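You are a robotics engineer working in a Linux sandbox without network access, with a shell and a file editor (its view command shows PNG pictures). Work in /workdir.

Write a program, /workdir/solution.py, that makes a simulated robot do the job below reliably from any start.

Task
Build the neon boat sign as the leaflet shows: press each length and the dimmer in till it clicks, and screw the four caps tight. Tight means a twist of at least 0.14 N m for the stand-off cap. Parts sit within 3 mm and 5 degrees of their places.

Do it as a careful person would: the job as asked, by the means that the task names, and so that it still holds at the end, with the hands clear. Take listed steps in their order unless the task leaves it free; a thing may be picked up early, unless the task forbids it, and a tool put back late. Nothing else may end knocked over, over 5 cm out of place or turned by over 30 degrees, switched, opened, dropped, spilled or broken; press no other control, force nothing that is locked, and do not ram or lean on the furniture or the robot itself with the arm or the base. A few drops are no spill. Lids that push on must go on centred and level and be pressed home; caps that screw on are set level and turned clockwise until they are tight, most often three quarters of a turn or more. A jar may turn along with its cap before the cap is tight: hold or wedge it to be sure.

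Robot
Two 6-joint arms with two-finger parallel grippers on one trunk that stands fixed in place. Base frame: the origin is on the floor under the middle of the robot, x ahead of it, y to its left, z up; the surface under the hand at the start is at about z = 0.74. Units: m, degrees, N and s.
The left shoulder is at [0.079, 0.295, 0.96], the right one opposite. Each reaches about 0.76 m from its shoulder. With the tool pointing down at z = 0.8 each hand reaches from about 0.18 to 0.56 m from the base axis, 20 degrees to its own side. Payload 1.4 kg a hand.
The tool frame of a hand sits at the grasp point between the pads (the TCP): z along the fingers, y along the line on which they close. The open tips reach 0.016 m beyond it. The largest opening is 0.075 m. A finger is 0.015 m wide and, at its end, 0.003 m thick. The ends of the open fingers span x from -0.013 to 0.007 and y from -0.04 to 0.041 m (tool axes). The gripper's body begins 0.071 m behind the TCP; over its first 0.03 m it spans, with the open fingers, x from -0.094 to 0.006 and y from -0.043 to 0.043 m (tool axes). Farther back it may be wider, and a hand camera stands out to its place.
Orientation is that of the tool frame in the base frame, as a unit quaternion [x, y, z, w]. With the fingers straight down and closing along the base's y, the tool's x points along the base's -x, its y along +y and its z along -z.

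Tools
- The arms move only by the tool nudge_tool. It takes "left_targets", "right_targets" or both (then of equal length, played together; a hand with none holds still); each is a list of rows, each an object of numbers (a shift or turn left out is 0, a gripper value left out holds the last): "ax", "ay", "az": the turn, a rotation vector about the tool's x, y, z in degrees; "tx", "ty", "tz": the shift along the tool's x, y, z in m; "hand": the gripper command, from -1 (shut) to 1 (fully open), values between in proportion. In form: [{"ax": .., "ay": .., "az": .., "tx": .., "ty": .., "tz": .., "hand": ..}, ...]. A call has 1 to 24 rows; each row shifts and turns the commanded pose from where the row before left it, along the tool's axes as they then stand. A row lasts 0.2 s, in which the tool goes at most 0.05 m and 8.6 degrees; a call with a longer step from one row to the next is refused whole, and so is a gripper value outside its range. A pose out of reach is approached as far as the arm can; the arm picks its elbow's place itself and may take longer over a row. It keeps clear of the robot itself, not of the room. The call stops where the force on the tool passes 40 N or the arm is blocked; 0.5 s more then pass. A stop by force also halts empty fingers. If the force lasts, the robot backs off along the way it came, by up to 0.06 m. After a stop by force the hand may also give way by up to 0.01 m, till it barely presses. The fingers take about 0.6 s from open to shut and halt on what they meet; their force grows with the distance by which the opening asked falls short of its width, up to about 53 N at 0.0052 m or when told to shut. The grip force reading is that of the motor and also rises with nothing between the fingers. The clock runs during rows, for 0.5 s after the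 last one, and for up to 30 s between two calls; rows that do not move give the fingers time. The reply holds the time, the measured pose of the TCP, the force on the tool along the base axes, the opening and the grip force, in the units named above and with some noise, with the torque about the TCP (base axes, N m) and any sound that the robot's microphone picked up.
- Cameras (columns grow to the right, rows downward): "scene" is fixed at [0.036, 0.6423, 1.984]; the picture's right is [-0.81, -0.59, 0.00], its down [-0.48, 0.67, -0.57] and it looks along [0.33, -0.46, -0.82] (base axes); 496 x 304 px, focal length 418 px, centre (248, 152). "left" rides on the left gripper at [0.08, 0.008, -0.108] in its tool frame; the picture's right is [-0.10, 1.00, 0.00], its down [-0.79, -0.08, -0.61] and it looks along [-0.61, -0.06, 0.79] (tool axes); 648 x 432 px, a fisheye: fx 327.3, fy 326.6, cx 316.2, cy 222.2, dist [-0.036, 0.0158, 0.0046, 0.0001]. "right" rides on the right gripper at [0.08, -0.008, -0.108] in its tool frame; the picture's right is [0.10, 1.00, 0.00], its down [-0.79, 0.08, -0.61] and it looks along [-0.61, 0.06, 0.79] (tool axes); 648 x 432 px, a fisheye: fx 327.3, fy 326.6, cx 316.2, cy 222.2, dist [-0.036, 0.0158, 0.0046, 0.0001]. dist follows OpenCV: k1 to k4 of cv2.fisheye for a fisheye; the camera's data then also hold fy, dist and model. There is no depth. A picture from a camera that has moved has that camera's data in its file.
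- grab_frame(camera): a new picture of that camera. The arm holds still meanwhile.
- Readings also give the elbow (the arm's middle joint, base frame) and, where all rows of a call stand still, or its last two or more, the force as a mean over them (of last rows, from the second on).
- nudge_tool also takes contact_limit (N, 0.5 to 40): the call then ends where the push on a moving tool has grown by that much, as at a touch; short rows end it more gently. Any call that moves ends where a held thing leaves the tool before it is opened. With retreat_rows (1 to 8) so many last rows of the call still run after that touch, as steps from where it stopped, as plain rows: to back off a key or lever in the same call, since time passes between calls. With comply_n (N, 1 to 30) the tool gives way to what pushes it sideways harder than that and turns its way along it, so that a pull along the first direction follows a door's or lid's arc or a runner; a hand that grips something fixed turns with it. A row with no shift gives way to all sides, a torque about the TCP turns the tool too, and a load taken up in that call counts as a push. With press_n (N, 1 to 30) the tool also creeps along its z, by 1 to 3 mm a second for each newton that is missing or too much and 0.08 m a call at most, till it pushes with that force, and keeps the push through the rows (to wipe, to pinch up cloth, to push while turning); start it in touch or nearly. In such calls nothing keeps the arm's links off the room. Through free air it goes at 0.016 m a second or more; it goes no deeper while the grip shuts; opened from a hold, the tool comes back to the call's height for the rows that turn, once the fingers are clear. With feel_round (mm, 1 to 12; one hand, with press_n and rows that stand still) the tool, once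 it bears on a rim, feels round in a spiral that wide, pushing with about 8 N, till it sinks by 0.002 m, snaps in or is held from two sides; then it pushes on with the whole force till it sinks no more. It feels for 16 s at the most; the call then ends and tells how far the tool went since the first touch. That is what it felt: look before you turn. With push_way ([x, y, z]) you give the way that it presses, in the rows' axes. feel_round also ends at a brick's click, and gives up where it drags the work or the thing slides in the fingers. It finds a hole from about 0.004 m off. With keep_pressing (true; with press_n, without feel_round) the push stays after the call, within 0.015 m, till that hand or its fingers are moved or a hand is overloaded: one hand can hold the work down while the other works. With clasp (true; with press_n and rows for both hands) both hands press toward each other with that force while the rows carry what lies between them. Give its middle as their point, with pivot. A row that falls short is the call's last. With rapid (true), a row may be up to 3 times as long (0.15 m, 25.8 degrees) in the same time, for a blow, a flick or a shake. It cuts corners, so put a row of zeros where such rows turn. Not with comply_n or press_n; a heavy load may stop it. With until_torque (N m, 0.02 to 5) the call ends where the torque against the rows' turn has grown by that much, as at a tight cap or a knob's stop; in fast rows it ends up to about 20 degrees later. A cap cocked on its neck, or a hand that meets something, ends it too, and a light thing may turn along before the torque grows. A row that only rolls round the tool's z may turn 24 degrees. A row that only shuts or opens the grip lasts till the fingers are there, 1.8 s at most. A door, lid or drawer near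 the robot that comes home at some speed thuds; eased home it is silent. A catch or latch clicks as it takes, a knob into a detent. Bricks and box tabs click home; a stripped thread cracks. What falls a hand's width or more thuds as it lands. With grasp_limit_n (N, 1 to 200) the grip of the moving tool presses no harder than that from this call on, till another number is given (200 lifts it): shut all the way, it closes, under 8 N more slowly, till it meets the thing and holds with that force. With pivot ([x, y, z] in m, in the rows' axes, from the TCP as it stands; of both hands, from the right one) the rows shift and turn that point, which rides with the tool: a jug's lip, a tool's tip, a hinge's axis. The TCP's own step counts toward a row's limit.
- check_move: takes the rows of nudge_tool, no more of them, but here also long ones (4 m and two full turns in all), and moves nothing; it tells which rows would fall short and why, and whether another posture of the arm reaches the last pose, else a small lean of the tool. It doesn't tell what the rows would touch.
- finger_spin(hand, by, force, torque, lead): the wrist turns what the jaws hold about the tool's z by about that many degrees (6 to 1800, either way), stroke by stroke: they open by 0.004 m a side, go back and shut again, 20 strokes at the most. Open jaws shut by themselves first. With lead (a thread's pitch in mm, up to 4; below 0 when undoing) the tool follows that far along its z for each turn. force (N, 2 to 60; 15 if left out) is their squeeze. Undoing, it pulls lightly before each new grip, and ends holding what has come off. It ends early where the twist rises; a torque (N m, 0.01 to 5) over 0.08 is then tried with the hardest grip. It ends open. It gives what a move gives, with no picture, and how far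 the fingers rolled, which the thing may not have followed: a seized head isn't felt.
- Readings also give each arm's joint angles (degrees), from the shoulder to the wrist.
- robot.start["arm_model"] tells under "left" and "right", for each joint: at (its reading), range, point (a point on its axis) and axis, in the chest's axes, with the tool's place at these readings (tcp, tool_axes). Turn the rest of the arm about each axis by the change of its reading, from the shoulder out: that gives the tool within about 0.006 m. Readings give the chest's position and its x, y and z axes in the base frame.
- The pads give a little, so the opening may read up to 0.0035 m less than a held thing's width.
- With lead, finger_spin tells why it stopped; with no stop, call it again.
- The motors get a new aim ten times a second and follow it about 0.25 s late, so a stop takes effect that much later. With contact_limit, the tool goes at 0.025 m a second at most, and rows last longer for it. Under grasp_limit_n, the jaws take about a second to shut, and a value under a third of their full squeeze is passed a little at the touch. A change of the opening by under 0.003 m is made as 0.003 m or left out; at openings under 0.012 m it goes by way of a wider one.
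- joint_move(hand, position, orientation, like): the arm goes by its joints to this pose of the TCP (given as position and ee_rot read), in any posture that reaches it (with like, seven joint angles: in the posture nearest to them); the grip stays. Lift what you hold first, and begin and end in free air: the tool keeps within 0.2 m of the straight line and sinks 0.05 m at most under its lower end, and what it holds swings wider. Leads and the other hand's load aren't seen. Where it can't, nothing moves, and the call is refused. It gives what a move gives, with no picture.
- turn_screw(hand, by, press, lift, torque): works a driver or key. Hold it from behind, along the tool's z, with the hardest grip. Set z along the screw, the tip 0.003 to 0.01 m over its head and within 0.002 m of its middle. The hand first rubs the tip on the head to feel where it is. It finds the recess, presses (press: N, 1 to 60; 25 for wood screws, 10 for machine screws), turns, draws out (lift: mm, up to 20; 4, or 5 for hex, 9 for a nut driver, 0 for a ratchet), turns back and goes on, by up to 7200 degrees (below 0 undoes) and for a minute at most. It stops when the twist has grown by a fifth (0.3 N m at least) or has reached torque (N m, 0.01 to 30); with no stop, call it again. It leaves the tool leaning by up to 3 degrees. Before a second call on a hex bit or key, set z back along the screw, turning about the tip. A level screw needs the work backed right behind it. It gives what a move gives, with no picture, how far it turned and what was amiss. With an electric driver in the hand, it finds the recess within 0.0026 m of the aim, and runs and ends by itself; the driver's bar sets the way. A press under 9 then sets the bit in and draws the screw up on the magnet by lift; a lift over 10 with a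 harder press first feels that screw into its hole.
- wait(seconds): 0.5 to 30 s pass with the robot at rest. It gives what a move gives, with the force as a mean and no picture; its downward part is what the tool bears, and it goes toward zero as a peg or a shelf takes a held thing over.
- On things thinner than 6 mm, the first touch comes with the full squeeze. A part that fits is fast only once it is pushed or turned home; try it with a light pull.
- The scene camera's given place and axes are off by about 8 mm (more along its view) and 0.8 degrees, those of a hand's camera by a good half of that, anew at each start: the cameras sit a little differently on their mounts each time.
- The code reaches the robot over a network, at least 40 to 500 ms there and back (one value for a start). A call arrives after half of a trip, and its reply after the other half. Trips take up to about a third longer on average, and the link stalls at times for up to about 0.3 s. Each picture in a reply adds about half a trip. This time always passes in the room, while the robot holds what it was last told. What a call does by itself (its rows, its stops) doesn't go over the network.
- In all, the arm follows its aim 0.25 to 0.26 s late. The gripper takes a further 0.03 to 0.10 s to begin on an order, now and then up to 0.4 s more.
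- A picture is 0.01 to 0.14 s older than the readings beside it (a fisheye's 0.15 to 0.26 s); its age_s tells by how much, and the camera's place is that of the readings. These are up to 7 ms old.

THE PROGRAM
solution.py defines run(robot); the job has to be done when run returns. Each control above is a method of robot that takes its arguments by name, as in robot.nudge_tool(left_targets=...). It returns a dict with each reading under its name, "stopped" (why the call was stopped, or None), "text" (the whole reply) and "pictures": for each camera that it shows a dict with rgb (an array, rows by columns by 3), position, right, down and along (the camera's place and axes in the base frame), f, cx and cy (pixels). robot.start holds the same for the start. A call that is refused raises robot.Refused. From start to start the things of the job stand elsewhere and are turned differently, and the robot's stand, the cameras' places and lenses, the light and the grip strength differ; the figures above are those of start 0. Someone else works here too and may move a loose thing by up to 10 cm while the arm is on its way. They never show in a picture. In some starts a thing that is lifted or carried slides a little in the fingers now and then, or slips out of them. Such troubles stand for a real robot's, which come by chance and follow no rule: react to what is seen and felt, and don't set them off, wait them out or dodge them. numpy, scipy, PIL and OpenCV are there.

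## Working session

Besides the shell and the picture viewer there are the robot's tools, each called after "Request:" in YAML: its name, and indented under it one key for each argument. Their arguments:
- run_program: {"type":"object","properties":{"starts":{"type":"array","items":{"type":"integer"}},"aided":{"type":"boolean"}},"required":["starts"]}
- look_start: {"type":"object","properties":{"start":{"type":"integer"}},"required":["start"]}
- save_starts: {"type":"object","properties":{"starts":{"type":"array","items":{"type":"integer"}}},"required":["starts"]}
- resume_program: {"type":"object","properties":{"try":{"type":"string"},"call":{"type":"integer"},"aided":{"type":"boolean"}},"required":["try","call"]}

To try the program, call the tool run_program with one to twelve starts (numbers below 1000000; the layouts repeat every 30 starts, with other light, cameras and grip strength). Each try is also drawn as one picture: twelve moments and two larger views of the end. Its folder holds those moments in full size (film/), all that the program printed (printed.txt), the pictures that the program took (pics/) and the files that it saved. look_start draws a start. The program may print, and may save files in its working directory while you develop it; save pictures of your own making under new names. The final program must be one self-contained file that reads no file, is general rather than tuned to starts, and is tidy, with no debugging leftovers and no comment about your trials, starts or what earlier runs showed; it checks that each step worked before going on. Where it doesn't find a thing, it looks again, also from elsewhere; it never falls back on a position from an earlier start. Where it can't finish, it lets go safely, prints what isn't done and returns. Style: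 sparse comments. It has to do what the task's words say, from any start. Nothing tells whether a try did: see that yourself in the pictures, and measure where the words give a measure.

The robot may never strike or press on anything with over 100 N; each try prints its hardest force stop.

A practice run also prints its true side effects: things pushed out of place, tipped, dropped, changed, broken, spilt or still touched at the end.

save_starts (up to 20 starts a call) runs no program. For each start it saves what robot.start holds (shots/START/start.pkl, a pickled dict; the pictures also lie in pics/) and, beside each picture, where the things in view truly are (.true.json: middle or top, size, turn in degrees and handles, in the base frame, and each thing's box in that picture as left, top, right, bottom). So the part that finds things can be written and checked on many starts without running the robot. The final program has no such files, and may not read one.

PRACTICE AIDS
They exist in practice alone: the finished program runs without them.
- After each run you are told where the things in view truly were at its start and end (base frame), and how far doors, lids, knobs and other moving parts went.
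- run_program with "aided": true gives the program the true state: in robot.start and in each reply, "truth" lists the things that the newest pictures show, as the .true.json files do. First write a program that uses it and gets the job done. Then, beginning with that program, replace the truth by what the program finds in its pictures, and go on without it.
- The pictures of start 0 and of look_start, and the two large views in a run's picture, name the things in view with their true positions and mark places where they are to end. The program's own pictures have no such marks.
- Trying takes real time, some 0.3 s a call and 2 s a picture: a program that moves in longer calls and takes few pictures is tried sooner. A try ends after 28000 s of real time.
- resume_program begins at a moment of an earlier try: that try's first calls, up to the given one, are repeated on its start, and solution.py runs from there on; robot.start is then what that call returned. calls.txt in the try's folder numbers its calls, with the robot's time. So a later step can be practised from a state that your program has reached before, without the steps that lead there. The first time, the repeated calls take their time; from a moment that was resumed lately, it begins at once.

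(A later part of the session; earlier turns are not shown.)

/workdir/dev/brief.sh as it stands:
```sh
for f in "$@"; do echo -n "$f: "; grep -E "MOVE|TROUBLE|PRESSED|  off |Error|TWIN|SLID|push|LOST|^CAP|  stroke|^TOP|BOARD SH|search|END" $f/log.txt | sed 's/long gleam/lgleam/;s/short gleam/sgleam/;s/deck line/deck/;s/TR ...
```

Request:
run_program:
  starts: [0,1,5,8,10,11,14,17,20,22,26,28]
  aided: true

```text
start 0: the program did not end by itself; ended at 143 s after 62 calls; force stops 0; side effects: ns wave a is still touched; picture: runs/026_start0/film.png
truly, at the start (base frame, m): sign backboard middle [0.495, -0.05, 0.758], turned -90.0 degrees; neon wave middle [0.399, -0.376, 0.748], turned -92.0 degrees; neon wave middle [0.662, -0.372, 0.748], turned 89.0 degrees; neon hull middle [0.308, 0.091, 0.748], turned -84.0 degrees; neon deck line middle [0.458, 0.213, 0.746], turned -102.0 degrees; neon mast middle [0.41, 0.268, 0.748], turned 5.0 degrees; neon pennant middle [0.743, 0.376, 0.746], turned 158.0 degrees; neon mainsail middle [0.554, 0.204, 0.748], turned -88.0 degrees; neon jib middle [0.534, 0.327, 0.748], turned -88.0 degrees; neon sun middle [0.605, -0.577, 0.748], turned 45.0 degrees; neon horizon middle [0.397, -0.584, 0.746], turned 77.0 degrees; long neon gleam middle [0.649, 0.191, 0.746], turned 115.0 degrees; short neon gleam middle [0.553, 0.428, 0.746], turned 7.0 degrees; neon gull middle [0.455, -0.283, 0.748], turned -98.0 degrees; neon gull middle [0.517, -0.362, 0.748], turned 102.0 degrees; dimmer middle [0.337, 0.258, 0.75], turned 63.0 degrees
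truly, at the end (base frame, m): sign backboard middle [0.495, -0.05, 0.758], turned -90.0 degrees; neon wave middle [0.398, -0.376, 0.787], turned -89.0 degrees; neon wave middle [0.662, -0.372, 0.748], turned 89.0 degrees; neon hull middle [0.308, 0.091, 0.748], turned -84.0 degrees; neon deck line middle [0.458, 0.213, 0.746], turned -102.0 degrees; neon mast middle [0.41, 0.268, 0.748], turned 5.0 degrees; neon pennant middle [0.743, 0.376, 0.746], turned 158.0 degrees; neon mainsail middle [0.554, 0.204, 0.748], turned -88.0 degrees; neon jib middle [0.534, 0.327, 0.748], turned -88.0 degrees; neon sun middle [0.605, -0.577, 0.748], turned 45.0 degrees; neon horizon middle [0.397, -0.584, 0.746], turned 77.0 degrees; long neon gleam middle [0.649, 0.191, 0.746], turned 115.0 degrees; short neon gleam middle [0.553, 0.428, 0.746], turned 7.0 degrees; neon gull middle [0.455, -0.283, 0.748], turned -98.0 degrees; neon gull middle [0.517, -0.362, 0.748], turned 102.0 degrees; dimmer middle [0.337, 0.258, 0.75], turned 63.0 degrees

start 1: the program ran to its end; ended at 2721 s after 1248 calls; force stops 0; side effects: none; picture: runs/026_start1/film.png
truly, at the start (base frame, m): sign backboard middle [0.394, -0.17, 0.758], turned -174.0 degrees; neon wave middle [0.321, -0.596, 0.748], turned -126.0 degrees; neon wave middle [0.275, -0.461, 0.748], turned -33.0 degrees; neon hull middle [0.205, 0.146, 0.748], turned 87.0 degrees; neon deck line middle [0.542, 0.329, 0.746], turned 39.0 degrees; neon mast middle [0.267, 0.07, 0.746], turned 177.0 degrees; neon pennant middle [0.216, 0.325, 0.746], turned 75.0 degrees; neon mainsail middle [0.438, 0.08, 0.748], turned -20.0 degrees; neon jib middle [0.336, 0.048, 0.748], turned -177.0 degrees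; neon sun middle [0.588, -0.513, 0.748], turned 171.0 degrees; neon horizon middle [0.461, -0.373, 0.746], turned 6.0 degrees; long neon gleam middle [0.521, 0.226, 0.746], turned 28.0 degrees; short neon gleam middle [0.287, 0.259, 0.746], turned 71.0 degrees; neon gull middle [0.47, -0.526, 0.748], turned 179.0 degrees; neon gull middle [0.483, -0.664, 0.748], turned 107.0 degrees; dimmer middle [0.524, 0.055, 0.75], turned -4.0 degrees
truly, at the end (base frame, m): sign backboard middle [0.392, -0.169, 0.758], turned -175.0 degrees; neon wave middle [0.452, -0.055, 0.776], turned 4.0 degrees; neon wave middle [0.312, -0.068, 0.776], turned 5.0 degrees; neon hull middle [0.446, -0.104, 0.776], turned -174.0 degrees; neon deck line middle [0.448, -0.123, 0.776], turned 6.0 degrees; neon mast middle [0.456, -0.212, 0.776], turned 5.0 degrees; neon pennant middle [0.427, -0.279, 0.776], turned 4.0 degrees; neon mainsail middle [0.398, -0.204, 0.776], turned -175.0 degrees; neon jib middle [0.507, -0.19, 0.776], turned -175.0 degrees; neon sun middle [0.286, -0.197, 0.776], turned -175.0 degrees; neon horizon middle [0.282, -0.157, 0.776], turned 6.0 degrees; long neon gleam middle [0.28, -0.129, 0.776], turned 5.0 degrees; short neon gleam middle [0.277, -0.101, 0.776], turned -176.0 degrees; neon gull middle [0.349, -0.274, 0.776], turned -175.0 degrees; neon gull middle [0.287, -0.253, 0.776], turned -175.0 degrees; dimmer middle [0.546, -0.214, 0.779], turned 6.0 degrees
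The sign is built.

start 5: the program ran to its end; ended at 2778 s after 1285 calls; force stops 1, the hardest at 40 N; side effects: none; picture: runs/026_start5/film.png
truly, at the start (base frame, m): sign backboard middle [0.375, -0.069, 0.758], turned -175.0 degrees; neon wave middle [0.23, -0.336, 0.748], turned 57.0 degrees; neon wave middle [0.316, -0.33, 0.748], turned -90.0 degrees; neon hull middle [0.247, 0.272, 0.748], turned -81.0 degrees; neon deck line middle [0.418, 0.232, 0.746], turned 3.0 degrees; neon mast middle [0.313, 0.282, 0.748], turned -3.0 degrees; neon pennant middle [0.379, 0.489, 0.746], turned -41.0 degrees; neon mainsail middle [0.532, 0.165, 0.748], turned -180.0 degrees; neon jib middle [0.638, 0.361, 0.748], turned -17.0 degrees; neon sun middle [0.457, -0.506, 0.748], turned -96.0 degrees; neon horizon middle [0.395, -0.393, 0.746], turned -52.0 degrees; long neon gleam middle [0.229, 0.448, 0.746], turned 109.0 degrees; short neon gleam middle [0.449, 0.493, 0.746], turned 139.0 degrees; neon gull middle [0.259, -0.526, 0.748], turned 59.0 degrees; neon gull middle [0.563, -0.492, 0.748], turned 65.0 degrees; dimmer middle [0.407, 0.413, 0.75], turned -35.0 degrees
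truly, at the end (base frame, m): sign backboard middle [0.375, -0.069, 0.758], turned -175.0 degrees; neon wave middle [0.435, 0.045, 0.776], turned 6.0 degrees; neon wave middle [0.295, 0.032, 0.776], turned 6.0 degrees; neon hull middle [0.429, -0.004, 0.776], turned -175.0 degrees; neon deck line middle [0.431, -0.023, 0.776], turned 6.0 degrees; neon mast middle [0.439, -0.112, 0.776], turned 5.0 degrees; neon pennant middle [0.411, -0.179, 0.776], turned -175.0 degrees; neon mainsail middle [0.381, -0.105, 0.776], turned -174.0 degrees; neon jib middle [0.491, -0.089, 0.776], turned -176.0 degrees; neon sun middle [0.27, -0.098, 0.776], turned -175.0 degrees; neon horizon middle [0.266, -0.057, 0.776], turned 5.0 degrees; long neon gleam middle [0.263, -0.03, 0.776], turned 5.0 degrees; short neon gleam middle [0.26, -0.002, 0.776], turned -175.0 degrees; neon gull middle [0.333, -0.174, 0.776], turned -175.0 degrees; neon gull middle [0.271, -0.154, 0.776], turned -175.0 degrees; dimmer middle [0.53, -0.113, 0.779], turned -171.0 degrees
',spy.time,spy.count)
                                                                       ~~~~^^^^^
  File "solution.py", line 2271, in run
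    job.build()
    ~~~~~~~~~^^
  File "solution.py", line 2262, in build
    self.fill(list(step))
    ~~~~~~~~~^^^^^^^^^^^^
  File "solution.py", line 2234, in fill
    self.advance(unfilled)
    ~~~~~~~~~~~~^^^^^^^^^^
  File "solution.py", line 2343, in advance
    if job.robot.time>2700 or open('log.txt').read().count('TROUBLE')>30: raise Enough
                                                                          ^^^^^^^^^^^^
<run_path>.Enough

start 8: the program ran to its end; ended at 2725 s after 1443 calls; force stops 1, the hardest at 40 N; side effects: none; picture: runs/026_start8/film.png
truly, at the start (base frame, m): sign backboard middle [0.395, -0.1, 0.758], turned -90.0 degrees; neon wave middle [0.318, -0.559, 0.748], turned -25.0 degrees; neon wave middle [0.257, -0.355, 0.748], turned -121.0 degrees; neon hull middle [0.239, 0.232, 0.748], turned -76.0 degrees; neon deck line middle [0.561, 0.128, 0.746], turned -150.0 degrees; neon mast middle [0.223, -0.053, 0.746], turned 7.0 degrees; neon pennant middle [0.244, 0.467, 0.746], turned -1.0 degrees; neon mainsail middle [0.409, 0.141, 0.748], turned -96.0 degrees; neon jib middle [0.597, 0.311, 0.748], turned -115.0 degrees; neon sun middle [0.408, -0.35, 0.748], turned 92.0 degrees; neon horizon middle [0.571, -0.422, 0.746], turned 166.0 degrees; long neon gleam middle [0.469, 0.3, 0.746], turned -25.0 degrees; short neon gleam middle [0.305, 0.138, 0.746], turned 80.0 degrees; neon gull middle [0.453, -0.517, 0.748], turned 179.0 degrees; neon gull middle [0.692, -0.49, 0.748], turned -101.0 degrees; dimmer middle [0.391, 0.351, 0.75], turned 30.0 degrees
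truly, at the end (base frame, m): sign backboard middle [0.395, -0.1, 0.758], turned -90.0 degrees; neon wave middle [0.318, -0.559, 0.748], turned -25.0 degrees; neon wave middle [0.287, -0.426, 0.748], turned 150.0 degrees; neon hull middle [0.335, -0.04, 0.776], turned -90.0 degrees; neon deck line middle [0.354, -0.04, 0.776], turned 90.0 degrees; neon mainsail middle [0.431, -0.097, 0.776], turned -90.0 degrees; neon sun middle [0.413, -0.208, 0.776], turned -90.0 degrees; neon horizon middle [0.212, -0.593, 0.746], turned 90.0 degrees; long neon gleam middle [0.345, -0.208, 0.776], turned -90.0 degrees; short neon gleam middle [0.305, 0.138, 0.746], turned 80.0 degrees; neon gull middle [0.453, -0.517, 0.748], turned 179.0 degrees; neon gull middle [0.692, -0.49, 0.748], turned -101.0 degrees; stand-off cap middle [0.414, -0.43, 0.746], turned 98.0 degrees; stand-off cap middle [0.561, -0.241, 0.746], turned -167.0 degrees; stand-off cap middle [0.541, -0.615, 0.746], turned -93.0 degrees; stand-off cap middle [0.239, -0.481, 0.746], turned 121.0 degrees
',spy.time,spy.count)
                                                                       ~~~~^^^^^
  File "solution.py", line 2271, in run
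    job.build()
    ~~~~~~~~~^^
  File "solution.py", line 2262, in build
    self.fill(list(step))
    ~~~~~~~~~^^^^^^^^^^^^
  File "solution.py", line 2234, in fill
    self.advance(unfilled)
    ~~~~~~~~~~~~^^^^^^^^^^
  File "solution.py", line 2343, in advance
    if job.robot.time>2700 or open('log.txt').read().count('TROUBLE')>30: raise Enough
                                                                          ^^^^^^^^^^^^
<run_path>.Enough

start 10: the program ran to its end; ended at 2720 s after 1082 calls; force stops 0; side effects: none; picture: runs/026_start10/film.png
truly, at the start (base frame, m): sign backboard middle [0.487, -0.135, 0.758], turned -89.0 degrees; neon wave middle [0.285, -0.404, 0.748], turned -86.0 degrees; neon wave middle [0.684, -0.569, 0.748], turned 27.0 degrees; neon hull middle [0.294, 0.05, 0.748], turned -86.0 degrees; neon deck line middle [0.477, 0.347, 0.746], turned -34.0 degrees; neon mast middle [0.388, 0.132, 0.748], turned -3.0 degrees; neon pennant middle [0.284, 0.347, 0.746], turned 118.0 degrees; neon mainsail middle [0.699, 0.147, 0.748], turned -143.0 degrees; neon jib middle [0.504, 0.168, 0.748], turned -70.0 degrees; neon sun middle [0.388, -0.612, 0.748], turned -120.0 degrees; neon horizon middle [0.495, -0.418, 0.746], turned 72.0 degrees; long neon gleam middle [0.721, 0.263, 0.746], turned -25.0 degrees; short neon gleam middle [0.387, 0.253, 0.746], turned -83.0 degrees; neon gull middle [0.568, -0.59, 0.748], turned -150.0 degrees; neon gull middle [0.42, -0.47, 0.748], turned 68.0 degrees; dimmer middle [0.356, 0.392, 0.75], turned 75.0 degrees
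truly, at the end (base frame, m): sign backboard middle [0.487, -0.136, 0.758], turned -89.0 degrees; neon wave middle [0.378, -0.068, 0.776], turned 91.0 degrees; neon wave middle [0.381, -0.208, 0.776], turned -88.0 degrees; neon hull middle [0.426, -0.077, 0.776], turned -89.0 degrees; neon deck line middle [0.445, -0.077, 0.776], turned -89.0 degrees; neon mast middle [0.534, -0.075, 0.776], turned -89.0 degrees; neon pennant middle [0.599, -0.108, 0.776], turned 91.0 degrees; neon mainsail middle [0.523, -0.132, 0.776], turned -89.0 degrees; neon jib middle [0.515, -0.022, 0.776], turned -89.0 degrees; neon sun middle [0.508, -0.243, 0.776], turned -89.0 degrees; neon horizon middle [0.468, -0.244, 0.776], turned -88.0 degrees; long neon gleam middle [0.44, -0.245, 0.776], turned -89.0 degrees; short neon gleam middle [0.412, -0.245, 0.776], turned 92.0 degrees; neon gull middle [0.589, -0.185, 0.776], turned -88.0 degrees; neon gull middle [0.564, -0.246, 0.776], turned -88.0 degrees; dimmer middle [0.542, 0.016, 0.779], turned 91.0 degrees
',spy.time,spy.count)
                                                                       ~~~~^^^^^
  File "solution.py", line 2271, in run
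    job.build()
    ~~~~~~~~~^^
  File "solution.py", line 2262, in build
    self.fill(list(step))
    ~~~~~~~~~^^^^^^^^^^^^
  File "solution.py", line 2234, in fill
    self.advance(unfilled)
    ~~~~~~~~~~~~^^^^^^^^^^
  File "solution.py", line 2343, in advance
    if job.robot.time>2700 or open('log.txt').read().count('TROUBLE')>30: raise Enough
                                                                          ^^^^^^^^^^^^
<run_path>.Enough

start 11: the program ran to its end; ended at 2775 s after 1325 calls; force stops 0; side effects: none; picture: runs/026_start11/film.png
truly, at the start (base frame, m): sign backboard middle [0.532, 0.013, 0.758], turned -93.0 degrees; neon wave middle [0.337, -0.063, 0.748], turned 98.0 degrees; neon wave middle [0.414, -0.366, 0.748], turned -168.0 degrees; neon hull middle [0.344, 0.318, 0.748], turned -72.0 degrees; neon deck line middle [0.595, 0.47, 0.746], turned -99.0 degrees; neon mast middle [0.391, 0.546, 0.746], turned 47.0 degrees; neon pennant middle [0.509, 0.419, 0.746], turned -112.0 degrees; neon mainsail middle [0.689, 0.314, 0.748], turned -60.0 degrees; neon jib middle [0.538, 0.315, 0.748], turned 92.0 degrees; neon sun middle [0.641, -0.235, 0.748], turned -173.0 degrees; neon horizon middle [0.361, -0.261, 0.746], turned -156.0 degrees; long neon gleam middle [0.338, 0.095, 0.746], turned -84.0 degrees; short neon gleam middle [0.449, 0.444, 0.746], turned -31.0 degrees; neon gull middle [0.55, -0.456, 0.748], turned 79.0 degrees; neon gull middle [0.6, -0.38, 0.748], turned -117.0 degrees; dimmer middle [0.433, 0.31, 0.75], turned -174.0 degrees
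truly, at the end (base frame, m): sign backboard middle [0.528, 0.01, 0.758], turned -95.0 degrees; neon wave middle [0.426, 0.088, 0.776], turned 86.0 degrees; neon wave middle [0.414, -0.051, 0.776], turned -94.0 degrees; neon hull middle [0.473, 0.074, 0.776], turned -95.0 degrees; neon deck line middle [0.492, 0.073, 0.776], turned 85.0 degrees; neon mast middle [0.58, 0.065, 0.776], turned -95.0 degrees; neon pennant middle [0.643, 0.025, 0.777], turned 87.0 degrees; neon mainsail middle [0.563, 0.01, 0.776], turned -94.0 degrees; neon jib middle [0.567, 0.12, 0.776], turned -95.0 degrees; neon sun middle [0.537, -0.1, 0.776], turned -95.0 degrees; neon horizon middle [0.497, -0.096, 0.776], turned -94.0 degrees; long neon gleam middle [0.469, -0.094, 0.776], turned -95.0 degrees; short neon gleam middle [0.441, -0.092, 0.776], turned -94.0 degrees; neon gull middle [0.624, -0.05, 0.776], turned -94.0 degrees; neon gull middle [0.592, -0.108, 0.777], turned -95.0 degrees; dimmer middle [0.598, 0.154, 0.779], turned -94.0 degrees
',spy.time,spy.count)
                                                                       ~~~~^^^^^
  File "solution.py", line 2271, in run
    job.build()
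    ~~~~~~~~~^^
  File "solution.py", line 2262, in build
    self.fill(list(step))
    ~~~~~~~~~^^^^^^^^^^^^
  File "solution.py", line 2234, in fill
    self.advance(unfilled)
    ~~~~~~~~~~~~^^^^^^^^^^
  File "solution.py", line 2343, in advance
    if job.robot.time>2700 or open('log.txt').read().count('TROUBLE')>30: raise Enough
                                                                          ^^^^^^^^^^^^
<run_path>.Enough

start 14: the program did not end by itself; ended at 140 s after 61 calls; force stops 0; side effects: ns wave a is still touched; picture: runs/026_start14/film.png
truly, at the start (base frame, m): sign backboard middle [0.421, -0.094, 0.758], turned -85.0 degrees; neon wave middle [0.215, -0.308, 0.748], turned -91.0 degrees; neon wave middle [0.293, -0.416, 0.748], turned -88.0 degrees; neon hull middle [0.258, 0.201, 0.748], turned -88.0 degrees; neon deck line middle [0.342, 0.455, 0.746], turned 161.0 degrees; neon mast middle [0.306, 0.189, 0.748], turned 2.0 degrees; neon pennant middle [0.394, 0.322, 0.746], turned 179.0 degrees; neon mainsail middle [0.448, 0.194, 0.748], turned 112.0 degrees; neon jib middle [0.603, 0.17, 0.748], turned -138.0 degrees; neon sun middle [0.397, -0.575, 0.748], turned 6.0 degrees; neon horizon middle [0.368, -0.462, 0.746], turned -135.0 degrees; long neon gleam middle [0.218, 0.429, 0.746], turned 150.0 degrees; short neon gleam middle [0.351, 0.211, 0.746], turned -130.0 degrees; neon gull middle [0.23, -0.618, 0.748], turned 124.0 degrees; neon gull middle [0.226, -0.453, 0.748], turned 73.0 degrees; dimmer middle [0.327, 0.325, 0.75], turned 48.0 degrees
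truly, at the end (base frame, m): sign backboard middle [0.421, -0.094, 0.758], turned -85.0 degrees; neon wave middle [0.269, -0.579, 0.763], turned -61.0 degrees; neon wave middle [0.293, -0.416, 0.748], turned -88.0 degrees; neon hull middle [0.258, 0.201, 0.748], turned -88.0 degrees; neon deck line middle [0.342, 0.455, 0.746], turned 161.0 degrees; neon mast middle [0.306, 0.189, 0.748], turned 2.0 degrees; neon pennant middle [0.394, 0.322, 0.746], turned 179.0 degrees; neon mainsail middle [0.448, 0.194, 0.748], turned 112.0 degrees; neon jib middle [0.603, 0.17, 0.748], turned -138.0 degrees; neon sun middle [0.397, -0.575, 0.748], turned 6.0 degrees; neon horizon middle [0.368, -0.462, 0.746], turned -135.0 degrees; long neon gleam middle [0.218, 0.429, 0.746], turned 150.0 degrees; short neon gleam middle [0.351, 0.211, 0.746], turned -130.0 degrees; neon gull middle [0.23, -0.618, 0.748], turned 124.0 degrees; neon gull middle [0.226, -0.453, 0.748], turned 73.0 degrees; dimmer middle [0.327, 0.325, 0.75], turned 48.0 degrees

start 17: the program ran to its end; ended at 2710 s after 1157 calls; force stops 0; side effects: none; picture: runs/026_start17/film.png
truly, at the start (base frame, m): sign backboard middle [0.509, -0.038, 0.758], turned -89.0 degrees; neon wave middle [0.318, -0.305, 0.748], turned -90.0 degrees; neon wave middle [0.383, -0.335, 0.748], turned -79.0 degrees; neon hull middle [0.339, 0.254, 0.748], turned -91.0 degrees; neon deck line middle [0.712, 0.185, 0.746], turned -117.0 degrees; neon mast middle [0.404, 0.28, 0.748], turned 19.0 degrees; neon pennant middle [0.396, 0.419, 0.746], turned 157.0 degrees; neon mainsail middle [0.543, 0.219, 0.748], turned -12.0 degrees; neon jib middle [0.589, 0.431, 0.748], turned 94.0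 degrees; neon sun middle [0.615, -0.337, 0.748], turned -56.0 degrees; neon horizon middle [0.707, -0.46, 0.746], turned 121.0 degrees; long neon gleam middle [0.461, 0.437, 0.746], turned -60.0 degrees; short neon gleam middle [0.539, 0.356, 0.746], turned 49.0 degrees; neon gull middle [0.418, -0.557, 0.748], turned -135.0 degrees; neon gull middle [0.474, -0.428, 0.748], turned 61.0 degrees; dimmer middle [0.481, 0.335, 0.75], turned -176.0 degrees
truly, at the end (base frame, m): sign backboard middle [0.505, -0.041, 0.758], turned -90.0 degrees; neon wave middle [0.397, 0.03, 0.776], turned 91.0 degrees; neon wave middle [0.397, -0.11, 0.776], turned 90.0 degrees; neon hull middle [0.445, 0.02, 0.776], turned -90.0 degrees; neon deck line middle [0.724, 0.18, 0.746], turned -122.0 degrees; neon mast middle [0.553, 0.019, 0.776], turned 90.0 degrees; neon pennant middle [0.614, -0.02, 0.78], turned 73.0 degrees; neon mainsail middle [0.541, -0.038, 0.776], turned -90.0 degrees; neon jib middle [0.536, 0.073, 0.776], turned -90.0 degrees; neon sun middle [0.523, -0.148, 0.776], turned -91.0 degrees; neon horizon middle [0.483, -0.148, 0.777], turned -90.0 degrees; long neon gleam middle [0.455, -0.148, 0.776], turned -89.0 degrees; short neon gleam middle [0.427, -0.148, 0.776], turned -90.0 degrees; neon gull middle [0.606, -0.093, 0.776], turned -90.0 degrees; neon gull middle [0.58, -0.153, 0.776], turned -91.0 degrees; dimmer middle [0.563, 0.109, 0.779], turned 91.0 degrees
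',spy.time,spy.count)
                                                                       ~~~~^^^^^
  File "solution.py", line 2271, in run
    job.build()
    ~~~~~~~~~^^
  File "solution.py", line 2262, in build
    self.fill(list(step))
    ~~~~~~~~~^^^^^^^^^^^^
  File "solution.py", line 2234, in fill
    self.advance(unfilled)
    ~~~~~~~~~~~~^^^^^^^^^^
  File "solution.py", line 2343, in advance
    if job.robot.time>2700 or open('log.txt').read().count('TROUBLE')>30: raise Enough
                                                                          ^^^^^^^^^^^^
<run_path>.Enough

start 20: the program ran to its end; ended at 2710 s after 1079 calls; force stops 0; side effects: none; picture: runs/026_start20/film.png
truly, at the start (base frame, m): sign backboard middle [0.405, -0.137, 0.758], turned 85.0 degrees; neon wave middle [0.356, -0.429, 0.748], turned -5.0 degrees; neon wave middle [0.315, -0.537, 0.748], turned -101.0 degrees; neon hull middle [0.407, 0.436, 0.748], turned -11.0 degrees; neon deck line middle [0.351, 0.369, 0.746], turned 171.0 degrees; neon mast middle [0.291, 0.144, 0.746], turned 165.0 degrees; neon pennant middle [0.6, 0.239, 0.746], turned 15.0 degrees; neon mainsail middle [0.592, 0.134, 0.748], turned -61.0 degrees; neon jib middle [0.409, 0.271, 0.748], turned -90.0 degrees; neon sun middle [0.757, -0.347, 0.748], turned 164.0 degrees; neon horizon middle [0.306, -0.367, 0.746], turned -5.0 degrees; long neon gleam middle [0.409, 0.185, 0.746], turned 72.0 degrees; short neon gleam middle [0.317, 0.301, 0.746], turned 0.0 degrees; neon gull middle [0.465, -0.626, 0.748], turned 50.0 degrees; neon gull middle [0.489, -0.503, 0.748], turned 9.0 degrees; dimmer middle [0.567, 0.326, 0.75], turned -24.0 degrees
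truly, at the end (base frame, m): sign backboard middle [0.404, -0.137, 0.758], turned 85.0 degrees; neon wave middle [0.505, -0.216, 0.776], turned -95.0 degrees; neon wave middle [0.517, -0.077, 0.776], turned -95.0 degrees; neon hull middle [0.458, -0.202, 0.776], turned 85.0 degrees; neon deck line middle [0.439, -0.2, 0.776], turned -95.0 degrees; neon mast middle [0.35, -0.192, 0.776], turned -95.0 degrees; neon pennant middle [0.289, -0.152, 0.776], turned -94.0 degrees; neon mainsail middle [0.368, -0.136, 0.776], turned 85.0 degrees; neon jib middle [0.363, -0.247, 0.776], turned 85.0 degrees; neon sun middle [0.395, -0.028, 0.776], turned 84.0 degrees; neon horizon middle [0.435, -0.031, 0.776], turned 85.0 degrees; long neon gleam middle [0.463, -0.034, 0.776], turned 85.0 degrees; short neon gleam middle [0.491, -0.036, 0.776], turned -95.0 degrees; neon gull middle [0.339, -0.019, 0.776], turned 85.0 degrees; neon gull middle [0.308, -0.076, 0.776], turned 84.0 degrees; dimmer middle [0.332, -0.281, 0.779], turned -95.0 degrees
',spy.time,spy.count)
                                                                       ~~~~^^^^^
  File "solution.py", line 2271, in run
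    job.build()
    ~~~~~~~~~^^
  File "solution.py", line 2262, in build
    self.fill(list(step))
    ~~~~~~~~~^^^^^^^^^^^^
  File "solution.py", line 2234, in fill
    self.advance(unfilled)
    ~~~~~~~~~~~~^^^^^^^^^^
  File "solution.py", line 2343, in advance
    if job.robot.time>2700 or open('log.txt').read().count('TROUBLE')>30: raise Enough
                                                                          ^^^^^^^^^^^^
<run_path>.Enough

start 22: the program ran to its end; ended at 2702 s after 901 calls; force stops 0; side effects: none; picture: runs/026_start22/film.png
truly, at the start (base frame, m): sign backboard middle [0.514, -0.169, 0.758], turned -91.0 degrees; neon wave middle [0.328, -0.461, 0.748], turned -101.0 degrees; neon wave middle [0.607, -0.603, 0.748], turned -81.0 degrees; neon hull middle [0.394, 0.185, 0.748], turned -100.0 degrees; neon deck line middle [0.46, 0.113, 0.748], turned -83.0 degrees; neon mast middle [0.462, 0.332, 0.746], turned -173.0 degrees; neon pennant middle [0.739, 0.147, 0.746], turned -131.0 degrees; neon mainsail middle [0.544, 0.122, 0.748], turned -90.0 degrees; neon jib middle [0.649, 0.333, 0.748], turned 179.0 degrees; neon sun middle [0.451, -0.454, 0.748], turned -120.0 degrees; neon horizon middle [0.686, -0.481, 0.746], turned -5.0 degrees; long neon gleam middle [0.657, 0.156, 0.746], turned 4.0 degrees; short neon gleam middle [0.401, 0.325, 0.746], turned 74.0 degrees; neon gull middle [0.421, -0.712, 0.748], turned -137.0 degrees; neon gull middle [0.402, -0.555, 0.748], turned 2.0 degrees; dimmer middle [0.555, 0.263, 0.75], turned 32.0 degrees
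truly, at the end (base frame, m): sign backboard middle [0.317, 0.037, 0.743], turned -160.0 degrees; neon wave middle [0.343, 0.162, 0.765], turned 21.0 degrees; neon wave middle [0.213, 0.114, 0.746], turned -159.0 degrees; neon hull middle [0.35, 0.065, 0.772], turned -159.0 degrees; neon mast middle [0.386, 0.012, 0.771], turned 20.0 degrees; neon pennant middle [0.739, 0.147, 0.746], turned -131.0 degrees; neon mainsail middle [0.388, 0.408, 0.748], turned -91.0 degrees; neon jib middle [0.413, -0.169, 0.748], turned 120.0 degrees; neon sun middle [0.451, -0.454, 0.748], turned -120.0 degrees; neon horizon middle [0.686, -0.481, 0.746], turned -5.0 degrees; long neon gleam middle [0.657, 0.156, 0.746], turned 4.0 degrees; short neon gleam middle [0.401, 0.325, 0.746], turned 74.0 degrees; neon gull middle [0.421, -0.712, 0.748], turned -137.0 degrees; neon gull middle [0.402, -0.555, 0.748], turned 2.0 degrees; dimmer middle [0.555, 0.263, 0.75], turned 32.0 degrees; stand-off cap middle [0.337, -0.592, 0.746], turned -87.0 degrees
',spy.time,spy.count)
                                                                       ~~~~^^^^^
  File "solution.py", line 2271, in run
    job.build()
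    ~~~~~~~~~^^
  File "solution.py", line 2262, in build
    self.fill(list(step))
    ~~~~~~~~~^^^^^^^^^^^^
  File "solution.py", line 2234, in fill
    self.advance(unfilled)
    ~~~~~~~~~~~~^^^^^^^^^^
  File "solution.py", line 2343, in advance
    if job.robot.time>2700 or open('log.txt').read().count('TROUBLE')>30: raise Enough
                                                                          ^^^^^^^^^^^^
<run_path>.Enough

start 26: the program ran to its end; ended at 2703 s after 991 calls; force stops 0; side effects: none; picture: runs/026_start26/film.png
truly, at the start (base frame, m): sign backboard middle [0.495, -0.1, 0.758], turned -90.0 degrees; neon wave middle [0.513, -0.384, 0.748], turned -106.0 degrees; neon wave middle [0.323, -0.132, 0.748], turned -88.0 degrees; neon hull middle [0.356, 0.184, 0.748], turned -91.0 degrees; neon deck line middle [0.545, 0.432, 0.746], turned 90.0 degrees; neon mast middle [0.451, 0.207, 0.746], turned 169.0 degrees; neon pennant middle [0.324, 0.023, 0.746], turned 16.0 degrees; neon mainsail middle [0.55, 0.14, 0.748], turned -98.0 degrees; neon jib middle [0.547, 0.266, 0.748], turned 115.0 degrees; neon sun middle [0.408, -0.364, 0.748], turned 93.0 degrees; neon horizon middle [0.68, -0.401, 0.746], turned 47.0 degrees; long neon gleam middle [0.713, 0.261, 0.746], turned 85.0 degrees; short neon gleam middle [0.421, 0.363, 0.746], turned 166.0 degrees; neon gull middle [0.356, -0.47, 0.748], turned -51.0 degrees; neon gull middle [0.368, -0.58, 0.748], turned -170.0 degrees; dimmer middle [0.661, 0.05, 0.75], turned -4.0 degrees
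truly, at the end (base frame, m): sign backboard middle [0.495, -0.1, 0.758], turned -90.0 degrees; neon wave middle [0.387, -0.03, 0.776], turned 91.0 degrees; neon wave middle [0.387, -0.17, 0.776], turned -89.0 degrees; neon hull middle [0.435, -0.04, 0.776], turned -90.0 degrees; neon deck line middle [0.454, -0.04, 0.776], turned -90.0 degrees; neon mast middle [0.543, -0.04, 0.776], turned 90.0 degrees; neon pennant middle [0.608, -0.075, 0.776], turned 86.0 degrees; neon mainsail middle [0.531, -0.097, 0.776], turned -90.0 degrees; neon jib middle [0.526, 0.014, 0.776], turned -91.0 degrees; neon sun middle [0.514, -0.208, 0.776], turned -91.0 degrees; neon horizon middle [0.473, -0.208, 0.776], turned 90.0 degrees; long neon gleam middle [0.445, -0.208, 0.776], turned -90.0 degrees; short neon gleam middle [0.417, -0.208, 0.776], turned 91.0 degrees; neon gull middle [0.57, -0.212, 0.776], turned -90.0 degrees; neon gull middle [0.596, -0.152, 0.776], turned -90.0 degrees; dimmer middle [0.686, 0.049, 0.75], turned 9.0 degrees
',spy.time,spy.count)
                                                                       ~~~~^^^^^
  File "solution.py", line 2271, in run
    job.build()
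    ~~~~~~~~~^^
  File "solution.py", line 2262, in build
    self.fill(list(step))
    ~~~~~~~~~^^^^^^^^^^^^
  File "solution.py", line 2234, in fill
    self.advance(unfilled)
    ~~~~~~~~~~~~^^^^^^^^^^
  File "solution.py", line 2343, in advance
    if job.robot.time>2700 or open('log.txt').read().count('TROUBLE')>30: raise Enough
                                                                          ^^^^^^^^^^^^
<run_path>.Enough

start 28: the program ran to its end; ended at 2707 s after 1145 calls; force stops 0; side effects: none; picture: runs/026_start28/film.png
truly, at the start (base frame, m): sign backboard middle [0.376, -0.019, 0.758], turned 99.0 degrees; neon wave middle [0.293, -0.5, 0.748], turned -98.0 degrees; neon wave middle [0.576, -0.328, 0.748], turned 77.0 degrees; neon hull middle [0.499, 0.511, 0.748], turned -16.0 degrees; neon deck line middle [0.368, 0.299, 0.746], turned 93.0 degrees; neon mast middle [0.219, 0.314, 0.746], turned 0.0 degrees; neon pennant middle [0.29, 0.276, 0.746], turned -65.0 degrees; neon mainsail middle [0.479, 0.26, 0.748], turned -80.0 degrees; neon jib middle [0.475, 0.384, 0.748], turned -17.0 degrees; neon sun middle [0.263, -0.26, 0.748], turned -3.0 degrees; neon horizon middle [0.572, -0.168, 0.746], turned 86.0 degrees; long neon gleam middle [0.252, 0.531, 0.746], turned 58.0 degrees; short neon gleam middle [0.354, 0.214, 0.746], turned -26.0 degrees; neon gull middle [0.357, -0.323, 0.748], turned 91.0 degrees; neon gull middle [0.226, -0.49, 0.748], turned -165.0 degrees; dimmer middle [0.29, 0.42, 0.75], turned -167.0 degrees
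truly, at the end (base frame, m): sign backboard middle [0.375, -0.02, 0.758], turned 99.0 degrees; neon wave middle [0.492, -0.073, 0.776], turned -82.0 degrees; neon wave middle [0.471, 0.065, 0.776], turned -81.0 degrees; neon hull middle [0.443, -0.07, 0.776], turned 99.0 degrees; neon deck line middle [0.424, -0.073, 0.776], turned 98.0 degrees; neon mast middle [0.336, -0.087, 0.776], turned 99.0 degrees; neon pennant middle [0.267, -0.062, 0.776], turned -81.0 degrees; neon mainsail middle [0.34, -0.028, 0.776], turned 98.0 degrees; neon jib middle [0.361, -0.137, 0.776], turned 98.0 degrees; neon sun middle [0.341, 0.084, 0.776], turned 99.0 degrees; neon horizon middle [0.381, 0.09, 0.776], turned -82.0 degrees; long neon gleam middle [0.408, 0.094, 0.776], turned -81.0 degrees; short neon gleam middle [0.436, 0.098, 0.776], turned -81.0 degrees; neon gull middle [0.268, 0.016, 0.776], turned 99.0 degrees; neon gull middle [0.285, 0.08, 0.776], turned 99.0 degrees; dimmer middle [0.34, -0.177, 0.779], turned -81.0 degrees
The sign is built.
```

```bash
cd /workdir; for s in 0 14; do ls -la runs/026_start$s | head -20; tail -5 runs/026_start$s/log.txt | cut -c1-220; cat runs/026_start$s/printed.txt | tail -5; tail -4 runs/026_start$s/calls.txt | cut -c1-200; done
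```

```text
total 7060
drwxr-xr-x  4 agent agent    4096 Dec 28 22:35 .
drwxr-xr-x 79 agent agent    4096 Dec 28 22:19 ..
-rw-r--r--  1 agent agent    1304 Jan  1  1970 calls.txt
-rw-r--r--  1 agent agent 5501720 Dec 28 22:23 ck_c52.pkl
drwxr-xr-x  2 agent agent    4096 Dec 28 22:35 film
-rw-r--r--  1 agent agent 1560701 Jan  1  1970 film.png
-rw-r--r--  1 agent agent    1144 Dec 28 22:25 log.txt
drwxr-xr-x  2 agent agent    4096 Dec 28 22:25 pics
-rw-r--r--  1 agent agent       0 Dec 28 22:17 printed.txt
-rw-r--r--  1 agent agent  123071 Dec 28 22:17 solution.py
-rw-r--r--  1 agent agent    5426 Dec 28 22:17 start.pkl
MOVE wave right cost 0.6 seat None from [ 0.4  -0.38  0.74] to [ 0.07 -0.11] hold [ 1.97  1.04 19.4 ] tilt 12 t 110.0 call 52
  ways [9.0]
  spot 24 wave 77 0.99 sd 0.5 [ 0.17  0.58  0.2  -0.01 -0.   -0.09]
  close 58 1.00 [-0.33 -0.67  0.11  0.02 -0.06  0.02] open 0.033 z 0.3
  grip miss [ 0.4   0.04 -0.11 -0.32  0.69 -0.24]
59 138.6 s nudge_tool
60 140.3 s nudge_tool
61 142.2 s nudge_tool
62 142.5 s grab_frame
total 6952
drwxr-xr-x  4 agent agent    4096 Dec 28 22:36 .
drwxr-xr-x 79 agent agent    4096 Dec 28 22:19 ..
-rw-r--r--  1 agent agent    1276 Jan  1  1970 calls.txt
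-rw-r--r--  1 agent agent 5502290 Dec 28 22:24 ck_c52.pkl
drwxr-xr-x  2 agent agent    4096 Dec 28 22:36 film
-rw-r--r--  1 agent agent 1453164 Jan  1  1970 film.png
-rw-r--r--  1 agent agent    1285 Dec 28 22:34 log.txt
drwxr-xr-x  2 agent agent    4096 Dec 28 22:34 pics
-rw-r--r--  1 agent agent       0 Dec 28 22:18 printed.txt
-rw-r--r--  1 agent agent  123071 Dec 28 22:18 solution.py
-rw-r--r--  1 agent agent    5431 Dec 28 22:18 start.pkl
  spot 24 wave 80 1.00 sd 0.3 [ 0.08  0.45  0.18  0.01  0.02 -0.12]
  close 48 0.96 [-0.37  0.06 -0.19 -0.02  0.02 -0.13] open 0.020999999999999998 z -0.0
  grip miss [ 0.23 -0.87 -0.44 -0.17  0.34 -0.04]
  hold 26 w 7.6 22 0.79 1.00 doubt 66 3 [ 1.35 -0.2  -0.32 -1.05 -0.23  1.7 ]
  SLID [ 1.72 -1.3  -0.73 -9.2  -5.09  2.25]
58 130.1 s nudge_tool
59 131.7 s nudge_tool
60 132.3 s grab_frame
61 139.7 s nudge_tool
```

```bash
cd /workdir; bash dev/brief.sh runs/026_start{1,5,10,28,20}
```

```text
runs/026_start1: ; wave@93 r0.2T. OK14??; wave@177 r0.6. OK22; hull@220 l11.8M; hull@255 l0.8. OK14; deck@303 l0.1R; deck@324 l1.6..... OK22; mast@450 r0.1R; mast@477 r0.5. OK30; pennant@532 l7.9M; pennant@572 r0.6R [!has moved ]; pennant@593 l2.1R [!notthere ]?; pennant@617 l1.9R [!otherside ]; pennant@642 r5.9M; pennant@697 r0.4R; pennant@717 r1.3. OK14; jib@753 r0.4. OK22; mainsail@804 r1.0. OK22; horizon@860 r0.1R; horizon@882 r0.1. OK30; sun@929 r3.9M; sun@959 r0.8. OK30; lgleam@1008 l0.1R; lgleam@1031 l1.2.. OK30; sgleam@1086 l1.9 [!otherside ]; sgleam@1096 l1.2R [!otherside ]; sgleam@1126 l2.9R [!otherside ]; sgleam@1152 l4.5M; sgleam@1199 r0.4R; sgleam@1228 r1.5. OK22; gull@1264 r3.0. NO37. POKEr OK22; gull@1329 r6.2M; gull@1364 r3.4~.. NO44. POKEr OK30; dimmer@1446 r2.9~. OK30; cap@1497 r0.0..; SCREW@1547 r 142 142 142 142 142 142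 143 98* 11*; cap@1763 r0.7..; SCREW@1816 r 135 135 135 135 135 135 135 132* 16*; cap@2015 r0.7....; SCREW@2080 r 142 142 142 21* 142 [!do not get round the cap ]; SCREW@2213 r 135 135 135 102* 3*; cap@2318 r3.8.....; SCREW@2386 r 60 60 60 60 60 60 40* 60 60 60 59 60 60 59 60 60 60 60 10* 9* [END 2720.5 1248]
runs/026_start5: ; wave@97 r0.2. OK30; wave@192 r4.8M; wave@224 r0.1. OK22; hull@268 l4.7M; hull@306 l0.2. OK22; deck@358 l0.1R [!otherside ]; deck@385 l2.2R; deck@407 l0.7. NO37.. NO37~.. OK22; mast@498 l1.5.. OK22; pennant@576 l0.3R; pennant@597 l4.5~~. NO14~ [!is not where it was ]??????????????????????????????????????; pennant@880 l6.9M [!otherside ]; pennant@903 r4.7M [!otherside ]; pennant@913 l7.5M; pennant@960 r2.0. NO37~... NO37... NO37~. POKEr NO37 [!does not click ] POKEr NO37 [!does not click ] REGRIPr NO37 [!does not click ] POKEl NO14 [!does not click ]; jib@1201 l5.4M; jib@1240 r0.9. NO30~.. OK22; mainsail@1333 l0.4 [!do not get round the mainsail ]; mainsail@1362 l1.5~...... [!does not go into its place ]; mainsail@1517 r1.4. NO37. POKEr OK37; horizon@1603 r0.1R; horizon@1624 r0.4. OK22; sun@1663 r4.1M; sun@1698 r1.5. OK30; lgleam@1755 l7.9M; lgleam@1800 l0.3R; lgleam@1824 l0.6.. OK22; sgleam@1895 l0.3R; sgleam@1918 l2.5.. OK30; gull@1983 r3.4. OK22; gull@2028 r6.7M; gull@2062 r4.1. NO37. POKEr OK30; dimmer@2131 l4.7~. NO30. POKEr OK30; cap@2220 r0.3..; SCREW@2259 r 90 90 90 89 90 90 89 90 90 90 89 81* 6*; cap@2497 r0.2 BSH..; SCREW@2547 r 142 142 106* 142 142 142 142 116* 10* [    log('key',round(robot.start['left_position'][0],4));spy=] [    if job.robot.time>2700 or open('log.txt').read().count(']
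runs/026_start10: ; wave@112 r0.6T. OK30; wave@214 r5.6M; wave@255 r0.6. OK22; hull@310 r0.3. OK22; deck@377 l0.1R [!otherside ]; deck@408 l2.3R [!otherside ]; deck@439 l4.0M; deck@481 r0.1R; deck@512 r0.3. NO37. POKEr OK14; mast@590 r0.4. OK14; pennant@649 l2.2R [!otherside ]; pennant@678 l4.7M; pennant@735 r0.1R; pennant@760 r4.5... NO30. POKEr OK22; jib@875 l0.5. OK30; mainsail@936 l5.0M; mainsail@974 r0.5. OK30; horizon@1041 r0.8 [!otherside ]; horizon@1052 r0.5R; horizon@1076 r0.9. OK22; sun@1135 r1.2. OK22; lgleam@1201 l4.9M; lgleam@1255 l0.1R [!otherside ]; lgleam@1301 r1.6R; lgleam@1327 r0.4. OK30; sgleam@1389 l0.3R [!otherside ]; sgleam@1420 l2.1R [!otherside ]; sgleam@1451 l4.1M; sgleam@1499 r0.1R; sgleam@1536 r1.7. OK22; gull@1587 r5.4M; gull@1626 r3.0~. NO37. POKEr OK22; gull@1706 r2.2. OK30; dimmer@1751 l1.8. OK22; cap@1810 r0.0.; SCREW@1860 r 142 142 143 142 142 142 142 90* 1*; cap@2081 r0.3..; SCREW@2145 r 134 134 134 134 134 134 135 134 48* 3*; cap@2409 r0.0...; SCREW@2480 l 142 142 142 142 142 142 142 84* 14* [    log('key',round(robot.start['left_position'][0],4));spy=] [    if job.robot.time>2700 or open('log.txt').read().count(']
runs/026_start28: ; wave@100 r0.7T [!cannot be seated from this grip ]; wave@188 r4.3~ [!cannot be seated from this grip ]; wave@219 r4.7. OK30; wave@274 r1.9~~. OK14; hull@328 l4.3M; hull@368 l1.0. OK30; deck@434 l0.4R; deck@457 l0.9. OK30; mast@513 l26.2M; mast@564 l1.3R; mast@585 l2.9. OK14; pennant@645 l0.9R; pennant@670 l2.0. OK22; jib@714 l4.1M; jib@753 l0.7. OK30; mainsail@800 l0.9. OK37; horizon@871 r1.2R [!otherside ]; horizon@901 r3.1R; horizon@929 r0.6 [!do not get round the horizon ]; horizon@957 r1.7 [!do not get round the horizon ]; horizon@985 r2.1. OK14; sun@1043 r3.0. OK22; lgleam@1102 l0.0R; lgleam@1125 l0.2.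 OK22; sgleam@1175 l0.1R; sgleam@1199 l1.5.. OK22; gull@1248 r3.6.. OK30; gull@1318 r5.7. OK30; dimmer@1373 l5.7 [!notthere ]; dimmer@1391 l7.0M~; dimmer@1434 r2.1.. OK30; cap@1501 r0.0.; SCREW@1538 r 142 142 142 142 142 142 142 85* 24*; cap@1772 r0.0.....; SCREW@1851 r 142 143 142 142 142 142 142 103* 12*; cap@2055 r0.8....; SCREW@2137 l 142 142 [!do not get round the cap ]; SCREW@2226 l 142 142 142 125* 129* 115* 6*; cap@2393 r3.0..; SCREW@2453 l 134 135 135 135 135 135 135 135 25* 4* [END 2706.7 1145]
runs/026_start20: ; wave@111 r0.5. OK22; wave@162 r0.9. OK22; hull@217 l4.6M; hull@256 r0.6. OK30; deck@324 l0.1R; deck@348 l4.0M; deck@385 r0.7. OK30; mast@462 r0.1R; mast@500 r0.2. OK37; pennant@559 l0.3R; pennant@585 l1.4.. NO30. POKEr OK14; jib@693 l4.2M; jib@734 r0.7. OK22; mainsail@797 l5.5M; mainsail@838 r1.2. OK30; horizon@899 r0.1R; horizon@922 r0.2. OK22; sun@977 r9.7M~; sun@1014 l0.7. OK30; lgleam@1081 l0.4R [!otherside ]; lgleam@1114 l1.9R [!otherside ]; lgleam@1149 r4.4M; lgleam@1214 r0.0R; lgleam@1236 r0.2. OK22; sgleam@1294 l0.0R; sgleam@1318 l4.2... NO30. POKEr OK22; gull@1430 r3.3.. OK30; gull@1496 r3.8.. OK22; dimmer@1565 l5.0M; dimmer@1613 r1.6. OK30; cap@1671 r0.0.; SCREW@1714 r 142 142 142 143 142 142 142 92* 5*; cap@1937 r0.6.; SCREW@1979 l 127 127 127 127 127 127 [!do not get round the cap ]; SCREW@2191 r 32* 127 12* 126 [!do not get round the cap ]; SCREW@2304 r 37* 4*; cap@2343 r0.5.; SCREW@2391 r 142 142 142 142 142 142 143 75* 7*?; cap@2621 r0.5..; SCREW@2679 l [!do not get round the cap ] [    log('key',round(robot.start['left_position'][0],4));spy=] [    if job.robot.time>2700 or open('log.txt').read().count(']
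```

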